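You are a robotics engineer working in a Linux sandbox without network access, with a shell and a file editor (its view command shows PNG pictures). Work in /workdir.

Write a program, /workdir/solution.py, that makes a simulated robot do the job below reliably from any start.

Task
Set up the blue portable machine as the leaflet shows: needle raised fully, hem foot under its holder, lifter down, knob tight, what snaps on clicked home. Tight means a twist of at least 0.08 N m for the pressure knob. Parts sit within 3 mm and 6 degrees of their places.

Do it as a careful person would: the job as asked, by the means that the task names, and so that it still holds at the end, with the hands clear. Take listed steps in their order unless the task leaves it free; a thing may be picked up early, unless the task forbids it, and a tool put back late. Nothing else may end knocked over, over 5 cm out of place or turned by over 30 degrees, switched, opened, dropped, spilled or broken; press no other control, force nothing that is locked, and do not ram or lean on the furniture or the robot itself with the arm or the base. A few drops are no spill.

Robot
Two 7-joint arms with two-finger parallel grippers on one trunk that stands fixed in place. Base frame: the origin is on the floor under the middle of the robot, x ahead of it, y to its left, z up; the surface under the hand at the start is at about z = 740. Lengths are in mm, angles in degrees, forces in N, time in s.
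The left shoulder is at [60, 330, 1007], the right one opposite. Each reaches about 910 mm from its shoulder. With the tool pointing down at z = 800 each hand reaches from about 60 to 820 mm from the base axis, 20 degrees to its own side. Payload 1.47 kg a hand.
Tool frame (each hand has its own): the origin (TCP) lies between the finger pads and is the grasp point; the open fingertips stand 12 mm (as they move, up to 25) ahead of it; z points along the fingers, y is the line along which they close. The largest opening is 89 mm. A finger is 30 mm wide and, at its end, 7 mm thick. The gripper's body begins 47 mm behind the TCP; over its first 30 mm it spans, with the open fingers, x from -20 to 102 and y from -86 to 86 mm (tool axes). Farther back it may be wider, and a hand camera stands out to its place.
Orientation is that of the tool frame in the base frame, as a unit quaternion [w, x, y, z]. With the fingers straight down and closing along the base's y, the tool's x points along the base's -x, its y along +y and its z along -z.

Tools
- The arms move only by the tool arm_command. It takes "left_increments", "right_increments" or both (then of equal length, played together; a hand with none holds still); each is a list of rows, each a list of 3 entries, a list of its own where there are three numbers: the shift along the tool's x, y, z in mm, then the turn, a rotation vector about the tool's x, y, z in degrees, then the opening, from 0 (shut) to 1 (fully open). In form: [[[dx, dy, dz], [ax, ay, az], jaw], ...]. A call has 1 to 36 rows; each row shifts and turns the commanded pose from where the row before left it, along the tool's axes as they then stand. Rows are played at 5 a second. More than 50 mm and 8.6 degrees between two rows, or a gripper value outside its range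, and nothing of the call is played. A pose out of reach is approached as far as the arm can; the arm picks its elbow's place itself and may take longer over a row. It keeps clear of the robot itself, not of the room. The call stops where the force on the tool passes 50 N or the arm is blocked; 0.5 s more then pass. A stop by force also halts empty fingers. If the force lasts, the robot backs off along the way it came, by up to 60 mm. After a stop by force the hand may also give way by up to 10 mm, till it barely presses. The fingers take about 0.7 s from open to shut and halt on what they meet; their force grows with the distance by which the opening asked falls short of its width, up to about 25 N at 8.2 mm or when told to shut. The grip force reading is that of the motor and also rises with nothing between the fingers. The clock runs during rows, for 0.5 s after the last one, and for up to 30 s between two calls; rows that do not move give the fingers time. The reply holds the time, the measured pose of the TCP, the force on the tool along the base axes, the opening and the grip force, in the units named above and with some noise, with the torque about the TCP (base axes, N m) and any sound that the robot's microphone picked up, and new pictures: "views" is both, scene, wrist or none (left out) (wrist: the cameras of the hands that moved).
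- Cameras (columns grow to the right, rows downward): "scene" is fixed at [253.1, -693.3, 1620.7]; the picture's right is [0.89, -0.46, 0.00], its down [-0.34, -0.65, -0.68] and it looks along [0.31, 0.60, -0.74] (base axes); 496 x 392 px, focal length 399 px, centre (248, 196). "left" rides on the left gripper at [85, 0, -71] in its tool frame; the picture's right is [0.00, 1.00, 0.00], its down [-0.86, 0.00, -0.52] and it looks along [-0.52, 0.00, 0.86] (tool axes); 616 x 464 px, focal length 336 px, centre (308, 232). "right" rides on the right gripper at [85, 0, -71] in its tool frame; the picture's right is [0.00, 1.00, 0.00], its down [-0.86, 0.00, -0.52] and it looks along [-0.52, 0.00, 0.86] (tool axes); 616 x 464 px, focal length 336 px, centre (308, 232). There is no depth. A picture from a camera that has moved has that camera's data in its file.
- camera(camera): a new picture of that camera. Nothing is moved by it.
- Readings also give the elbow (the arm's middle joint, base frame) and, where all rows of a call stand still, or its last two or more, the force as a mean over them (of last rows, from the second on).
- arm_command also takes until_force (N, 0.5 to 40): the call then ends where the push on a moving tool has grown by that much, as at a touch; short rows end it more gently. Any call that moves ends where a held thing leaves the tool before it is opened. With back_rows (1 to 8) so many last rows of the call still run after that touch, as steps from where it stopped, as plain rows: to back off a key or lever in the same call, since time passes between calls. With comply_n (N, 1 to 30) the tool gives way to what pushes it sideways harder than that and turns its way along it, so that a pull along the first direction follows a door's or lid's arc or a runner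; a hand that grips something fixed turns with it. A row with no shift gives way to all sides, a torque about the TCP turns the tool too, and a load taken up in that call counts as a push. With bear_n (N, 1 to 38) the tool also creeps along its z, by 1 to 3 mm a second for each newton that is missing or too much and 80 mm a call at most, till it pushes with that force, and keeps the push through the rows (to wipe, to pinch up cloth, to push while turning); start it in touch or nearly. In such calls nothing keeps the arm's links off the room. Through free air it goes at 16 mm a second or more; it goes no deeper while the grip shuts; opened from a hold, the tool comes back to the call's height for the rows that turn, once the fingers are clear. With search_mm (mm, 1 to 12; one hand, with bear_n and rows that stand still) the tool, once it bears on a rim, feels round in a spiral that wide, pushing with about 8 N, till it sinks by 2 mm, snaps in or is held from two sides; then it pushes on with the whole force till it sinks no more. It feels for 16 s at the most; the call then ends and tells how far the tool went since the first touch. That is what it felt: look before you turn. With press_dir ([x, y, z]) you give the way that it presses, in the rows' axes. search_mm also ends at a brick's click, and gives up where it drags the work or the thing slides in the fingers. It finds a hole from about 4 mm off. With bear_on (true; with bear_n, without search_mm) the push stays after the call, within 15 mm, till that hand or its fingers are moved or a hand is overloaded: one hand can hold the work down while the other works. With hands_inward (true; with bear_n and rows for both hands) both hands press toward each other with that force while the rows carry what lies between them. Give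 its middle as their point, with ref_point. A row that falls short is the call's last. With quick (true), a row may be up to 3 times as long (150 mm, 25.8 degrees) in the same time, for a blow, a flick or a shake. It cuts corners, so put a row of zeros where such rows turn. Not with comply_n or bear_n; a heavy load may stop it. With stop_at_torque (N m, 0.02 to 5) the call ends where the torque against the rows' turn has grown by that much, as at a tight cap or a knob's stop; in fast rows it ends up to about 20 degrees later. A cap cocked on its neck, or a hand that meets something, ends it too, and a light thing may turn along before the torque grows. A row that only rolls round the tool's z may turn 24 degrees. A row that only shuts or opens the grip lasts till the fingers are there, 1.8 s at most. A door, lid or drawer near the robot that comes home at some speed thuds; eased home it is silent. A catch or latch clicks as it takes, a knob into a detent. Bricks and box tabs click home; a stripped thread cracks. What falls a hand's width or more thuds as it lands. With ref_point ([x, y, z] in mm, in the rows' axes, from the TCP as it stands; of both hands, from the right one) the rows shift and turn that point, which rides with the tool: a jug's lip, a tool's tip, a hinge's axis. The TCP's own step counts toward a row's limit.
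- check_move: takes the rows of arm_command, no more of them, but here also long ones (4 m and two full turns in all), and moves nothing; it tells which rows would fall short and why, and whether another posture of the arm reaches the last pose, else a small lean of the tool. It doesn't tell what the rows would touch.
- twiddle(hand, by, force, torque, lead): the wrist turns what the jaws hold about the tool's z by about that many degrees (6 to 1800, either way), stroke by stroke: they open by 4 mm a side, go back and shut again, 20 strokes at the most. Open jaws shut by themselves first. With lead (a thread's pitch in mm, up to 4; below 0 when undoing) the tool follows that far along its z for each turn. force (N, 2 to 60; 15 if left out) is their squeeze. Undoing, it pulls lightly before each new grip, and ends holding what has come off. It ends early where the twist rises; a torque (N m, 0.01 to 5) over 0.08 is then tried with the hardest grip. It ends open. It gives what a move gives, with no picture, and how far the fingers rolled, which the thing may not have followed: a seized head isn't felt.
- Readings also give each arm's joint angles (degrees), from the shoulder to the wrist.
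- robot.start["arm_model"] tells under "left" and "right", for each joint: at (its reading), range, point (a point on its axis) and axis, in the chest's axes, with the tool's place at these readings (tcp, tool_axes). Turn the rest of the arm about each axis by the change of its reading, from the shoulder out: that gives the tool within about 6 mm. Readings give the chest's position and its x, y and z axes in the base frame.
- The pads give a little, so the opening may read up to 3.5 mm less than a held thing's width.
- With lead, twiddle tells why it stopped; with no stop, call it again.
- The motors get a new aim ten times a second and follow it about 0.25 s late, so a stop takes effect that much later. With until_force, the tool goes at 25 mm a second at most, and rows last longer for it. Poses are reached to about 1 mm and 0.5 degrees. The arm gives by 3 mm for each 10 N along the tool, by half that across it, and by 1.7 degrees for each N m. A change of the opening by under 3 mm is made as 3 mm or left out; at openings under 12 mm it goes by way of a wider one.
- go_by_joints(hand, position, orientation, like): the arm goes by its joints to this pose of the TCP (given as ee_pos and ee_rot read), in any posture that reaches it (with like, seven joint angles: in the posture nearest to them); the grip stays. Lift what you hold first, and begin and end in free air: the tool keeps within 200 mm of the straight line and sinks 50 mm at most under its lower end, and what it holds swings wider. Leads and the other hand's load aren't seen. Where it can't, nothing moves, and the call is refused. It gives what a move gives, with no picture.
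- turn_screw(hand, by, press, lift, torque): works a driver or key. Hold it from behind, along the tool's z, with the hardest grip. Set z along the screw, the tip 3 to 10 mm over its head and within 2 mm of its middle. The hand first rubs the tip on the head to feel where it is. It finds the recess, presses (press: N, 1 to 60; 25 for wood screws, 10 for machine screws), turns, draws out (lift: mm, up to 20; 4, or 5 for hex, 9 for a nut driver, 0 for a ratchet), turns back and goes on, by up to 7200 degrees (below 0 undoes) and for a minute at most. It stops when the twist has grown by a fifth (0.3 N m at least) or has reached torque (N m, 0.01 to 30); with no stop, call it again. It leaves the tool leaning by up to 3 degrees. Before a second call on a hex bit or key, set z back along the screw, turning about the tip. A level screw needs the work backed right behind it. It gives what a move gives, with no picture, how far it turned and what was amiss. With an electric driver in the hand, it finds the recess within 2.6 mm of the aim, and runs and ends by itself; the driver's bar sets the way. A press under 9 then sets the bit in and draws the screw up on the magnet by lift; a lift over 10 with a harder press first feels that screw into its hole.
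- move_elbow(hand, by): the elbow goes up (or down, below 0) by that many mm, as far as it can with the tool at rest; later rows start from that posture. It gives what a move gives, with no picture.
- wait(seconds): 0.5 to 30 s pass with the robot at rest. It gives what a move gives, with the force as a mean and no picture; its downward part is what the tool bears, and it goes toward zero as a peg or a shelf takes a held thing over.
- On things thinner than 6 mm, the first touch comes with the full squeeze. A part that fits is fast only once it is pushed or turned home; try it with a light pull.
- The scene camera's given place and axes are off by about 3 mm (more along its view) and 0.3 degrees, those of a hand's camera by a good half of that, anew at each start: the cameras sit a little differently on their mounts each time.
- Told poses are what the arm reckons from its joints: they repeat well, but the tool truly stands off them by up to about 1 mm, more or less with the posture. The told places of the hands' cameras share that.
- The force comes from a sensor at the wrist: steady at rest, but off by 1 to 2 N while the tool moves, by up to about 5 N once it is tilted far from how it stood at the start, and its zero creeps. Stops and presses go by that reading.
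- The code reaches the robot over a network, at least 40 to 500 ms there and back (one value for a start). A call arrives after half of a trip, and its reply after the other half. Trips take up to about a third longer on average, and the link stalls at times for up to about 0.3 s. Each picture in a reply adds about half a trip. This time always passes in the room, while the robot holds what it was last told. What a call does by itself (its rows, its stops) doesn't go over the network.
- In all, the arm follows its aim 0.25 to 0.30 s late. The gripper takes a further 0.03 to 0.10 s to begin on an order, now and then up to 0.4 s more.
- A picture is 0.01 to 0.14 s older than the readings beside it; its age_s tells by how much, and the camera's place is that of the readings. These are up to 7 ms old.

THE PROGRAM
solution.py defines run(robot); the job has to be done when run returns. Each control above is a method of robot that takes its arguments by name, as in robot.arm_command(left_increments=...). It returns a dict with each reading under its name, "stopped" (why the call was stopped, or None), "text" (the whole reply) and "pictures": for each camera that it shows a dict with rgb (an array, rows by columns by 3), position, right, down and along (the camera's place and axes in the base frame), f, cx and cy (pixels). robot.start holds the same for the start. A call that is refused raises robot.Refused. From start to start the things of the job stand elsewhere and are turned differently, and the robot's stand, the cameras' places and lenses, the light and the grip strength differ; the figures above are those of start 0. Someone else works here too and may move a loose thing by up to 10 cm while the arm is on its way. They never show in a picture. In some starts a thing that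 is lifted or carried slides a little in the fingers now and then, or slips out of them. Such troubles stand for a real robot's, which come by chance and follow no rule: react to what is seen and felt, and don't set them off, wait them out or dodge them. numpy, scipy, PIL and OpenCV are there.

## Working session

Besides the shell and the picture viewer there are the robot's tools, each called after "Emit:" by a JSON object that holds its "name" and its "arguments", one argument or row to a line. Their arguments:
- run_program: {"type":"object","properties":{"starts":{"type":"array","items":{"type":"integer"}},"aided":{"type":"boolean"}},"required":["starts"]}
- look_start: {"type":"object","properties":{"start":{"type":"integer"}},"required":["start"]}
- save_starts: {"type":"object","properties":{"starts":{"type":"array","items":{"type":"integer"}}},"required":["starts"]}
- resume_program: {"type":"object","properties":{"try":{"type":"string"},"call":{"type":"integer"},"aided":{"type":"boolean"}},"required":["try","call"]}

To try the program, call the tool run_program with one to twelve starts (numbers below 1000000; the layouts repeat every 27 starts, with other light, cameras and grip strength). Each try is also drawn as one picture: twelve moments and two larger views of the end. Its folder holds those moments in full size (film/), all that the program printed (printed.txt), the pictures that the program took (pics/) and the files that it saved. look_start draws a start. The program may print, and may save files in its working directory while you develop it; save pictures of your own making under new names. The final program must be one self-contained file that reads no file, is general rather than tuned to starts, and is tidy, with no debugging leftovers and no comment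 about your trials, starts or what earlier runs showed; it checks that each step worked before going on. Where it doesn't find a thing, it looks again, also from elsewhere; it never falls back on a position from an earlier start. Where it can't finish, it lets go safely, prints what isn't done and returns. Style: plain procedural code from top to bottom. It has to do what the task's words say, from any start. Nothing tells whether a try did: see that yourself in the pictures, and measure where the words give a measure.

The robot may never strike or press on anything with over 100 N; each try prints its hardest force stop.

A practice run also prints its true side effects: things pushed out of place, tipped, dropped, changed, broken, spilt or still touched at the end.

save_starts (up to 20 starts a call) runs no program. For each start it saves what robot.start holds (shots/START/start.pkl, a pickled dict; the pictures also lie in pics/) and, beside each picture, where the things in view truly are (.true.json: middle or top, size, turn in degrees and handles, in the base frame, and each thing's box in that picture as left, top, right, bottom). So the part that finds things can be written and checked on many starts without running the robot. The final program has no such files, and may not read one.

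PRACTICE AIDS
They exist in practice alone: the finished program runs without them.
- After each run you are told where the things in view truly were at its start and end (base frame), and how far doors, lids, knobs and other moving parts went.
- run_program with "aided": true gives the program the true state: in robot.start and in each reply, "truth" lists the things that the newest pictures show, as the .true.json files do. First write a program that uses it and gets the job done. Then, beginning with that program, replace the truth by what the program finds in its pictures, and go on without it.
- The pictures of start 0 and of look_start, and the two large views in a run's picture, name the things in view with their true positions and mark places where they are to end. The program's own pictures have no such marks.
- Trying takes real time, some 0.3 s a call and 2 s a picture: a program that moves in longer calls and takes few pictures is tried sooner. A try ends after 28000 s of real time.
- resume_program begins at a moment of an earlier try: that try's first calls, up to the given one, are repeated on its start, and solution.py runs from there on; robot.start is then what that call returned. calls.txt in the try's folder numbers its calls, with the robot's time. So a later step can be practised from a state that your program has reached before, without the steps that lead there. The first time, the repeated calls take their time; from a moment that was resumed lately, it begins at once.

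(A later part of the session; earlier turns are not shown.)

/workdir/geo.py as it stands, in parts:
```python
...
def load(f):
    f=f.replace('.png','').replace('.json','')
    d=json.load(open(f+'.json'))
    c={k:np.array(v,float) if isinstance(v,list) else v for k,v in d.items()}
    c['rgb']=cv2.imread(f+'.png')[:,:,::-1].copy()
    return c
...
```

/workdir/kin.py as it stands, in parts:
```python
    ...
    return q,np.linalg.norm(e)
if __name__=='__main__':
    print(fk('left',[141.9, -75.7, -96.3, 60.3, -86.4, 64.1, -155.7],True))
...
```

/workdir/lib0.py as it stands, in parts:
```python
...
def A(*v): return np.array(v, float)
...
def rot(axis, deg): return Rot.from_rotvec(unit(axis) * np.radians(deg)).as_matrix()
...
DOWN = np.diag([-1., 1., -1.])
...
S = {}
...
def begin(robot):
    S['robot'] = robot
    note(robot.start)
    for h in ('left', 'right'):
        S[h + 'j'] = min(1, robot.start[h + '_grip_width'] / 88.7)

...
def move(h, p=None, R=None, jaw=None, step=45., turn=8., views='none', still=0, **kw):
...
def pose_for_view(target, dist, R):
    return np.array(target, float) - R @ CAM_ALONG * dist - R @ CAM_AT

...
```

View /workdir/runs/003_start0/film.png

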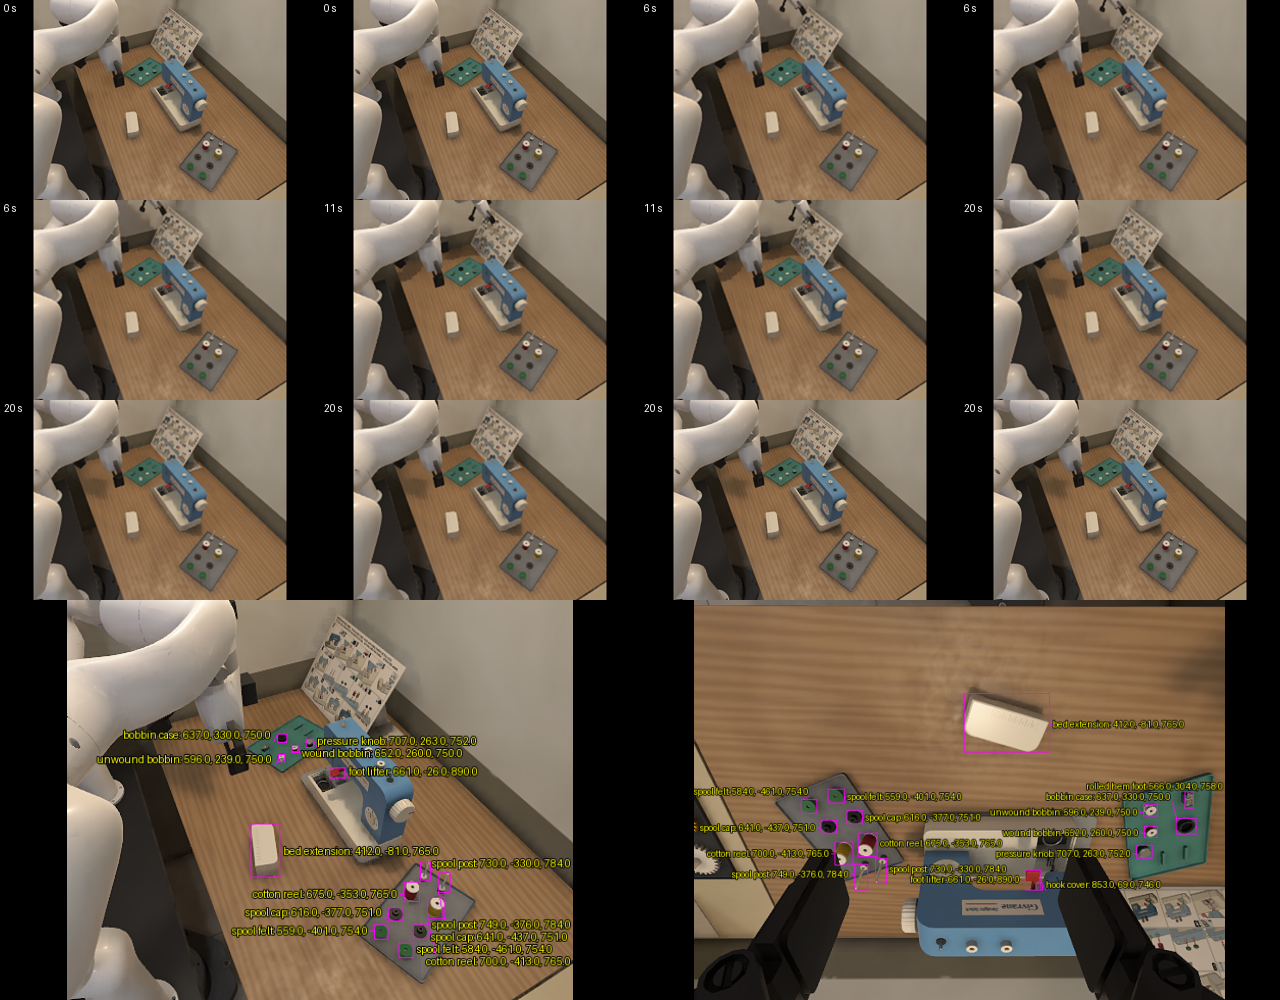

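```bash
cd /workdir; cat >> lib0.py <<'E'

def ori(az=0., tilt=0., roll=0.):
    return rot(Z, az) @ rot(Y, -tilt) @ DOWN @ rot(Z, roll)

def view(h, target, dist, az=0, tilt=0, roll=0, up=None):
    R = ori(az, tilt, roll)
    p = pose_for_view(target, dist, R)
    if up:
        move(h, A(S[h + 'p'][0], S[h + 'p'][1], max(up, S[h + 'p'][2])))
        move(h, A(p[0], p[1], max(up, p[2])), R)
    return move(h, p, R, views='wrist', still=1)
E
cat > e2.py <<'E'
def run(robot):
    begin(robot)
    move('right', A(330, -330, 1150))
    h = 'left'
    view(h, (680, 35, 810), 230, 0, 30, up=1050)
    view(h, (685, 35, 810), 200, 0, 45)
    view(h, (685, 35, 810), 200, 25, 30)
    view(h, (645, 33, 790), 190, 0, 10)
    view(h, (685, 35, 810), 200, -30, 30)
    view(h, (685, 60, 790), 200, -60, 20)
    view(h, (690, 60, 790), 200, -85, 35)
    view(h, (665, -25, 880), 200, 0, 30, up=1000)
    view(h, (701, 37, 975), 150, 0, 30, up=1080)
    view(h, (701, 37, 975), 150, 0, 0)
    view(h, (699, -115, 985), 150, 0, 0)
    view(h, (699, -115, 985), 150, 0, 35)
    move(h, A(500, 200, 1100), ori(0, 0, 0))
    move(h, A(500, 200, 1100), ori(0, 15, -90))
    move(h, A(500, 200, 1100), ori(0, 31, -179))
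    view(h, (701, 37, 975), 150, 0, 31, -180)
    view(h, (699, -115, 985), 150, 0, 31, -180)
    view(h, (640, 33, 790), 200, 0, 45, -180, up=1050)
    view(h, (690, 110, 745), 220, 0, 31, -180, up=1050)
    view(h, (853, 69, 745), 200, -20, 31, -180, up=1100)
    view(h, (640, 290, 750), 220, 0, 31, -180, up=1100)
    view(h, (566, 304, 758), 140, 0, 31, -180)
    view(h, (645, 300, 750), 145, 0, 31, -180)
    view(h, (700, 270, 750), 145, 0, 31, -180)
    move(h, A(500, 250, 1100))
    h = 'right'
    view(h, (698, -239, 926), 170, 40, 20, up=1080)
    view(h, (698, -239, 926), 170, 85, 40)
    view(h, (695, -190, 980), 150, 0, 30, up=1080)
    view(h, (695, -190, 980), 150, 0, 0)
    view(h, (660, -390, 760), 220, 0, 0, up=1050)
    view(h, (735, -353, 784), 170, 23, 35)
    view(h, (600, -420, 755), 150, 23, 25)
    view(h, (412, -81, 765), 200, 0, 0, up=1000)
    view(h, (412, -81, 765), 200, 75, 30)
    move(h, A(500, -300, 1100), ori(0, 0, 0))
    move(h, A(500, -300, 1100), ori(0, 15, 90))
    move(h, A(500, -300, 1100), ori(0, 31, 179))
    view(h, (600, -420, 755), 150, 0, 31, 180)
    view(h, (710, -368, 784), 170, 0, 31, 180)
    view(h, (698, -215, 975), 150, 0, 31, 180, up=1080)
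    view(h, (412, -81, 790), 180, 0, 31, 180, up=1050)
    view(h, (412, -81, 765), 200, 0, 0, 180)
E
cat lib0.py e2.py > solution.py
```

```text
(no output)
```

Emit:
{"name": "run_program", "arguments": {
  "starts": [0]
}}

```text
start 0: the program ran to its end; ended at 134 s after 69 calls; force stops 1, the hardest at 50 N; side effects: none; picture: runs/004_start0/film.png
truly, at the start (base frame, mm): bobbin case middle [637.0, 330.0, 750.0], turned -69.0 degrees; wound bobbin middle [652.0, 260.0, 750.0], turned -69.0 degrees; bed extension middle [412.0, -81.0, 765.0], turned 164.0 degrees; rolled hem foot middle [566.0, 304.0, 758.0], turned -69.0 degrees; spool felt middle [559.0, -401.0, 754.0], turned -67.0 degrees; cotton reel middle [675.0, -353.0, 765.0], turned -67.0 degrees; spool felt middle [584.0, -461.0, 754.0], turned -67.0 degrees; cotton reel middle [700.0, -413.0, 765.0], turned -67.0 degrees; hook cover middle [853.0, 69.0, 746.0], turned -155.0 degrees; unwound bobbin middle [596.0, 239.0, 750.0], turned -69.0 degrees; pressure knob middle [707.0, 263.0, 752.0], turned -69.0 degrees; spool post middle [730.0, -330.0, 784.0], turned -67.0 degrees; spool cap middle [616.0, -377.0, 751.0], turned -67.0 degrees; spool post middle [749.0, -376.0, 784.0], turned -67.0 degrees; spool cap middle [641.0, -437.0, 751.0], turned -67.0 degrees; balance wheel middle [698.0, -239.0, 926.0], turned to -0.0 degrees (shut 0.0, open 200.0)
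truly, at the end (base frame, mm): bobbin case middle [637.0, 330.0, 750.0], turned -69.0 degrees; wound bobbin middle [652.0, 260.0, 750.0], turned -69.0 degrees; bed extension middle [412.0, -81.0, 765.0], turned 164.0 degrees; rolled hem foot middle [566.0, 304.0, 758.0], turned -69.0 degrees; spool felt middle [559.0, -401.0, 754.0], turned -67.0 degrees; cotton reel middle [675.0, -353.0, 765.0], turned -67.0 degrees; spool felt middle [584.0, -461.0, 754.0], turned -67.0 degrees; cotton reel middle [700.0, -413.0, 765.0], turned -67.0 degrees; hook cover middle [853.0, 69.0, 746.0], turned -155.0 degrees; unwound bobbin middle [596.0, 239.0, 750.0], turned -69.0 degrees; pressure knob middle [707.0, 263.0, 752.0], turned -69.0 degrees; spool post middle [730.0, -330.0, 784.0], turned -67.0 degrees; spool cap middle [616.0, -377.0, 751.0], turned -67.0 degrees; spool post middle [749.0, -376.0, 784.0], turned -67.0 degrees; spool cap middle [641.0, -437.0, 751.0], turned -67.0 degrees; foot lifter middle [668.0, -24.0, 890.0], turned to 0.3 degrees (shut 0.0, open 50.0)
truly, parts that move: balance wheel turns from 0 (shut) to 200 (open) degrees: -0 at the start, -0 to -0 on the way, -0 at the end; foot lifter turns from 0 (shut) to 50 (open) degrees: 0.1 at the start, -0 to 0.3 on the way, 0.3 at the end; needle rod slides from -1 (shut) to 21 (open) mm: -0 at the start, -0 to -0 on the way, -0 at the end; foot holder slides from 0 (shut) to 9 (open) mm: 0.1 at the start, 0.1 to 0.1 on the way, 0.1 at the end
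0.2] T [0.03, -0.01, 0.0] w 88.7 0.1 J [128.1, -41.9, -85.1, 133.6, -49.3, 61.6, -106.8] stop None t 104.2
right to [ 394.9 -144.7  842.7] at [ 394.6 -138.8  845. ] ang 7.6 F [0.3, -0.2, 0.0] T [0.02, 0.05, 0.01] w 88.7 0.1 J [99.7, -100.0, -84.6, 152.7, -89.8, 73.8, -175.7] stop None t 107.1
right to [ 500. -300. 1100.] at [ 500.2 -299.6 1100.3] ang 0.3 F [0.0, -0.2, 0.0] T [0.03, -0.01, 0.0] w 88.7 0.0 J [111.6, -57.4, -60.6, 98.0, -51.1, 109.5, -134.4] stop None t 109.9
right to [ 500. -300. 1100.] at [ 499.2 -299.9 1100.7] ang 0.3 F [-0.7, -0.1, 0.4] T [0.03, -0.07, 0.0] w 88.7 0.0 J [88.3, -48.7, -54.0, 115.4, -47.7, 85.3, -49.5] stop None t 113.1
right to [ 500. -300. 1100.] at [ 500.3 -299.3 1099.8] ang 0.1 F [-0.1, 0.5, 0.3] T [-0.04, 0.03, -0.04] w 88.7 0.1 J [62.7, -44.3, -42.1, 131.9, -46.8, 59.3, 37.6] stop None t 116.2
right to [ 564.  -420.   800.4] at [ 564.1 -420.2  799.7] ang 0.4 F [-0.3, -0.2, 0.1] T [0.03, -0.02, 0.02] w 88.7 0.1 J [102.9, -35.8, -123.0, 131.8, -97.2, 13.0, 60.7] stop None t 118.8
right to [ 674.  -368.   849.4] at [ 673.6 -369.1  849.3] ang 0.2 F [-0.4, 0.1, 0.2] T [0.0, -0.02, 0.0] w 88.7 0.0 J [118.1, -43.5, -119.3, 114.5, -77.9, 27.1, 48.4] stop None t 121.2
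right to [ 673.6 -369.1 1080. ] at [ 673.5 -369.1 1079.7] ang 0.1 F [-0.1, 0.0, 0.2] T [-0.01, 0.0, 0.0] w 88.7 0.0 J [101.9, -34.1, -88.7, 102.4, -47.6, 51.8, 25.6] stop None t 123.2
right to [ 662. -215. 1080.] at [ 663.  -214.7 1080.5] ang 0.1 F [-0.5, 0.5, 0.1] T [-0.05, -0.04, -0.02] w 88.7 0.0 J [119.7, -26.5, -93.5, 102.0, -47.3, 52.6, 41.0] stop None t 124.8
right to [ 662.  -215.  1020.4] at [ 662.1 -214.7 1020.2] ang 0.1 F [-0.5, -0.3, 0.2] T [0.03, -0.05, 0.02] w 88.7 0.0 J [122.0, -27.5, -99.3, 108.7, -52.5, 44.8, 46.0] stop None t 126.9
right to [ 662.1 -214.7 1050. ] at [ 662.  -214.9 1050.6] ang 0.1 F [-0.5, 0.4, 0.1] T [-0.04, -0.04, -0.03] w 88.7 0.1 J [120.2, -26.7, -95.9, 105.8, -49.3, 48.4, 43.2] stop None t 128.1
right to [ 376.  -81. 1050.] at [ 375.6  -82.5 1049.2] ang 0.4 F [0.0, -0.4, 0.2] T [0.05, 0.02, 0.03] w 88.7 0.1 J [89.2, -37.4, -30.8, 138.5, -50.5, 67.0, 79.1] stop None t 130.4
right to [376.  -81.  865.4] at [375.6 -80.2 865.3] ang 0.4 F [-0.2, 0.0, 0.2] T [0.01, -0.02, 0.0] w 88.7 0.1 J [86.0, -16.0, -43.0, 153.2, -68.7, 33.1, 99.7] stop None t 132.3
right to [430.3 -81.  865.3] at [430.2 -81.3 865.2] ang 0.4 F [-0.2, -0.2, 0.4] T [0.03, -0.03, -0.02] w 88.7 0.0 J [101.6, 10.3, -68.8, 130.2, 13.1, 47.0, 24.4] stop None t 134.1
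```

```bash
cd /workdir; cut -c1-260 runs/004_start0/printed.txt | awk '{print NR": "$0}' | sed 's/T \[[^]]*\]//; s/w 88.7 0..//' | grep -v "ang 0.[0-9].*None" ; cat > mont2.py <<'E'
import sys,cv2,numpy as np,json
def mont(files,cols,out,gain=1.0):
    ims=[]
    for f in files:
        im=cv2.imread(f)
        d=json.load(open(f[:-4]+'.json'))
        flip=d['down'][2]>0.2 or (abs(d['down'][2])<=0.2 and d['down'][0]>0)
        if flip: im=im[::-1,::-1].copy()
        im=np.clip(im*gain,0,255).astype(np.uint8)
        cv2.putText(im,f.split('/')[-1][:-4]+(' flipped' if flip else ''),(3,14),0,0.5,(0,255,255),1)
        ims.append(im)
    h=max(i.shape[0] for i in ims);w=max(i.shape[1] for i in ims)
    rows=(len(ims)+cols-1)//cols
    o=np.zeros((rows*h,cols*w,3),np.uint8)
    for k,i in enumerate(ims):
        o[k//cols*h:k//cols*h+i.shape[0],k%cols*w:k%cols*w+i.shape[1]]=i
    cv2.imwrite(out,o)
if __name__=='__main__':
    mont(sys.argv[4:],int(sys.argv[2]),sys.argv[1],float(sys.argv[3]))
E
ls runs/004_start0/pics/*.png | tail -n +4 > tmp/l.txt; python3 mont2.py tmp/m1.png 3 1.2 $(sed -n 1,12p tmp/l.txt); python3 mont2.py tmp/m2.png 3 1.2 $(sed -n 13,21p tmp/l.txt); python3 mont2.py tmp/m3.png 4 1.2 $(sed -n 22,40p tmp/l.txt)
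```

```text
9: left to [659.3 104.6 878. ] at [652.8  97.2 880.2] ang 6.5 F [0.0, 0.1, -0.1]   J [-40.8, 83.1, 94.9, 98.2, -84.4, 71.6, -175.7] stop None t 15.8
10: left to [683.7 132.2 861.6] at [652.6  96.8 879.9] ang 33.7 F [-0.2, -0.2, -0.1]   J [-40.7, 83.0, 94.9, 98.2, -84.4, 71.6, -175.6] stop None t 16.9
17: left to [ 708.5   37.  1032.4] at [ 699.2   36.9 1031.5] ang 9.1 F [0.0, 0.0, -0.3]   J [12.9, 67.6, 97.9, 24.2, -93.5, 106.6, -142.8] stop None t 28.5
18: left to [ 706.5 -115.  1042.4] at [ 698.2   35.1 1031.4] ang 9.1 F [0.1, -0.1, -0.1]   J [12.9, 67.6, 97.9, 24.5, -93.4, 106.7, -142.6] stop None t 29.5
22: left to [ 500.  200. 1100.] at [ 498.5  180.1 1097.8] ang 55.2 F [0.0, 0.0, -0.2]   J [-57.9, 69.3, 128.4, 115.1, -71.0, 101.5, 10.5] stop stopped in row 7 (left hand): the arm was blocked (upper arm on something outside); the co
32: left to [ 819.2   81.3 1100. ] at [ 802.3   84.5 1098.5] ang 2.1 F [0.2, -0.8, -0.1]   J [5.7, 65.7, 91.8, 23.0, -88.2, 82.9, 11.9] stop None t 57.5
33: left to [819.2  81.3 840.4] at [822.   87.4 893.3] ang 1.1 F [1.6, -0.5, 0.1]   J [-15.2, 82.8, 89.0, 57.7, -96.2, 64.6, 26.3] stop stopped in row 7 (left hand): the force on the tool passed its limit at 50 N (the readings are fro
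35: left to [ 604.1  290.  1100. ] at [ 622.6  253.1 1098.7] ang 2.4 F [0.4, -0.3, -0.4]   J [-64.2, 64.5, 116.6, 107.5, -81.0, 84.5, 49.6] stop stopped in row 7 (left hand): the arm was blocked (upper arm on something outside); the c
36: left to [604.1 290.  865.4] at [ 621.9  243.9 1082. ] ang 2.4 F [0.2, -0.5, -0.2]   J [-63.8, 64.4, 114.9, 109.3, -81.7, 83.2, 51.2] stop stopped in row 2 (left hand): the arm was blocked (upper arm on something outside); the comm
37: left to [529.9 304.  793.4] at [ 616.6  228.8 1066.4] ang 3.4 F [0.1, -0.3, -0.1]   J [-63.6, 63.9, 113.4, 111.9, -82.4, 81.1, 52.9] stop stopped in row 2 (left hand): the arm was blocked (upper arm on something outside); the comm
38: left to [609.  300.  790.4] at [ 616.4  231.7 1048.9] ang 3.5 F [0.0, -0.4, -0.1]   J [-64.5, 64.8, 111.9, 113.7, -83.5, 79.8, 53.4] stop stopped in row 2 (left hand): the arm was blocked (forearm on something outside); the comman
39: left to [664.  270.  790.4] at [ 617.7  225.3 1035.4] ang 4.2 F [0.1, -0.4, -0.2]   J [-64.1, 64.8, 110.2, 114.9, -84.9, 78.2, 54.1] stop stopped in row 2 (left hand): the arm was blocked (forearm on something outside); the command
40: left to [ 500.  250. 1100.] at [ 616.2  212.6 1036.1] ang 0.3 F [0.1, -0.2, 0.3]   J [-62.5, 63.7, 109.8, 114.5, -84.4, 78.2, 55.3] stop stopped in row 2 (left hand): the arm was blocked (forearm on something outside); the command
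42: right to [ 676.4 -257.1 1080. ] at [ 664.4 -259.3 1080.1] ang 1.7 F [0.2, 0.2, 0.4]   J [136.8, -81.2, -54.9, 82.3, -86.2, 106.3, -175.3] stop None t 79.1
43: right to [ 676.4 -257.1  995.1] at [ 671.2 -260.1 1031.9] ang 1.4 F [0.4, 0.0, 0.0]   J [136.0, -89.2, -54.8, 88.0, -91.9, 105.6, -175.2] stop None t 80.2
44: right to [ 693.6 -288.9  981.3] at [ 671.2 -259.  1033. ] ang 50.2 F [-0.2, -0.1, 0.3]   J [136.2, -89.0, -54.8, 87.8, -91.9, 105.5, -175.2] stop None t 82.0
57: right to [ 394.9 -144.7  842.7] at [ 394.6 -138.8  845. ] ang 7.6 F [0.3, -0.2, 0.0]   J [99.7, -100.0, -84.6, 152.7, -89.8, 73.8, -175.7] stop None t 107.1
```

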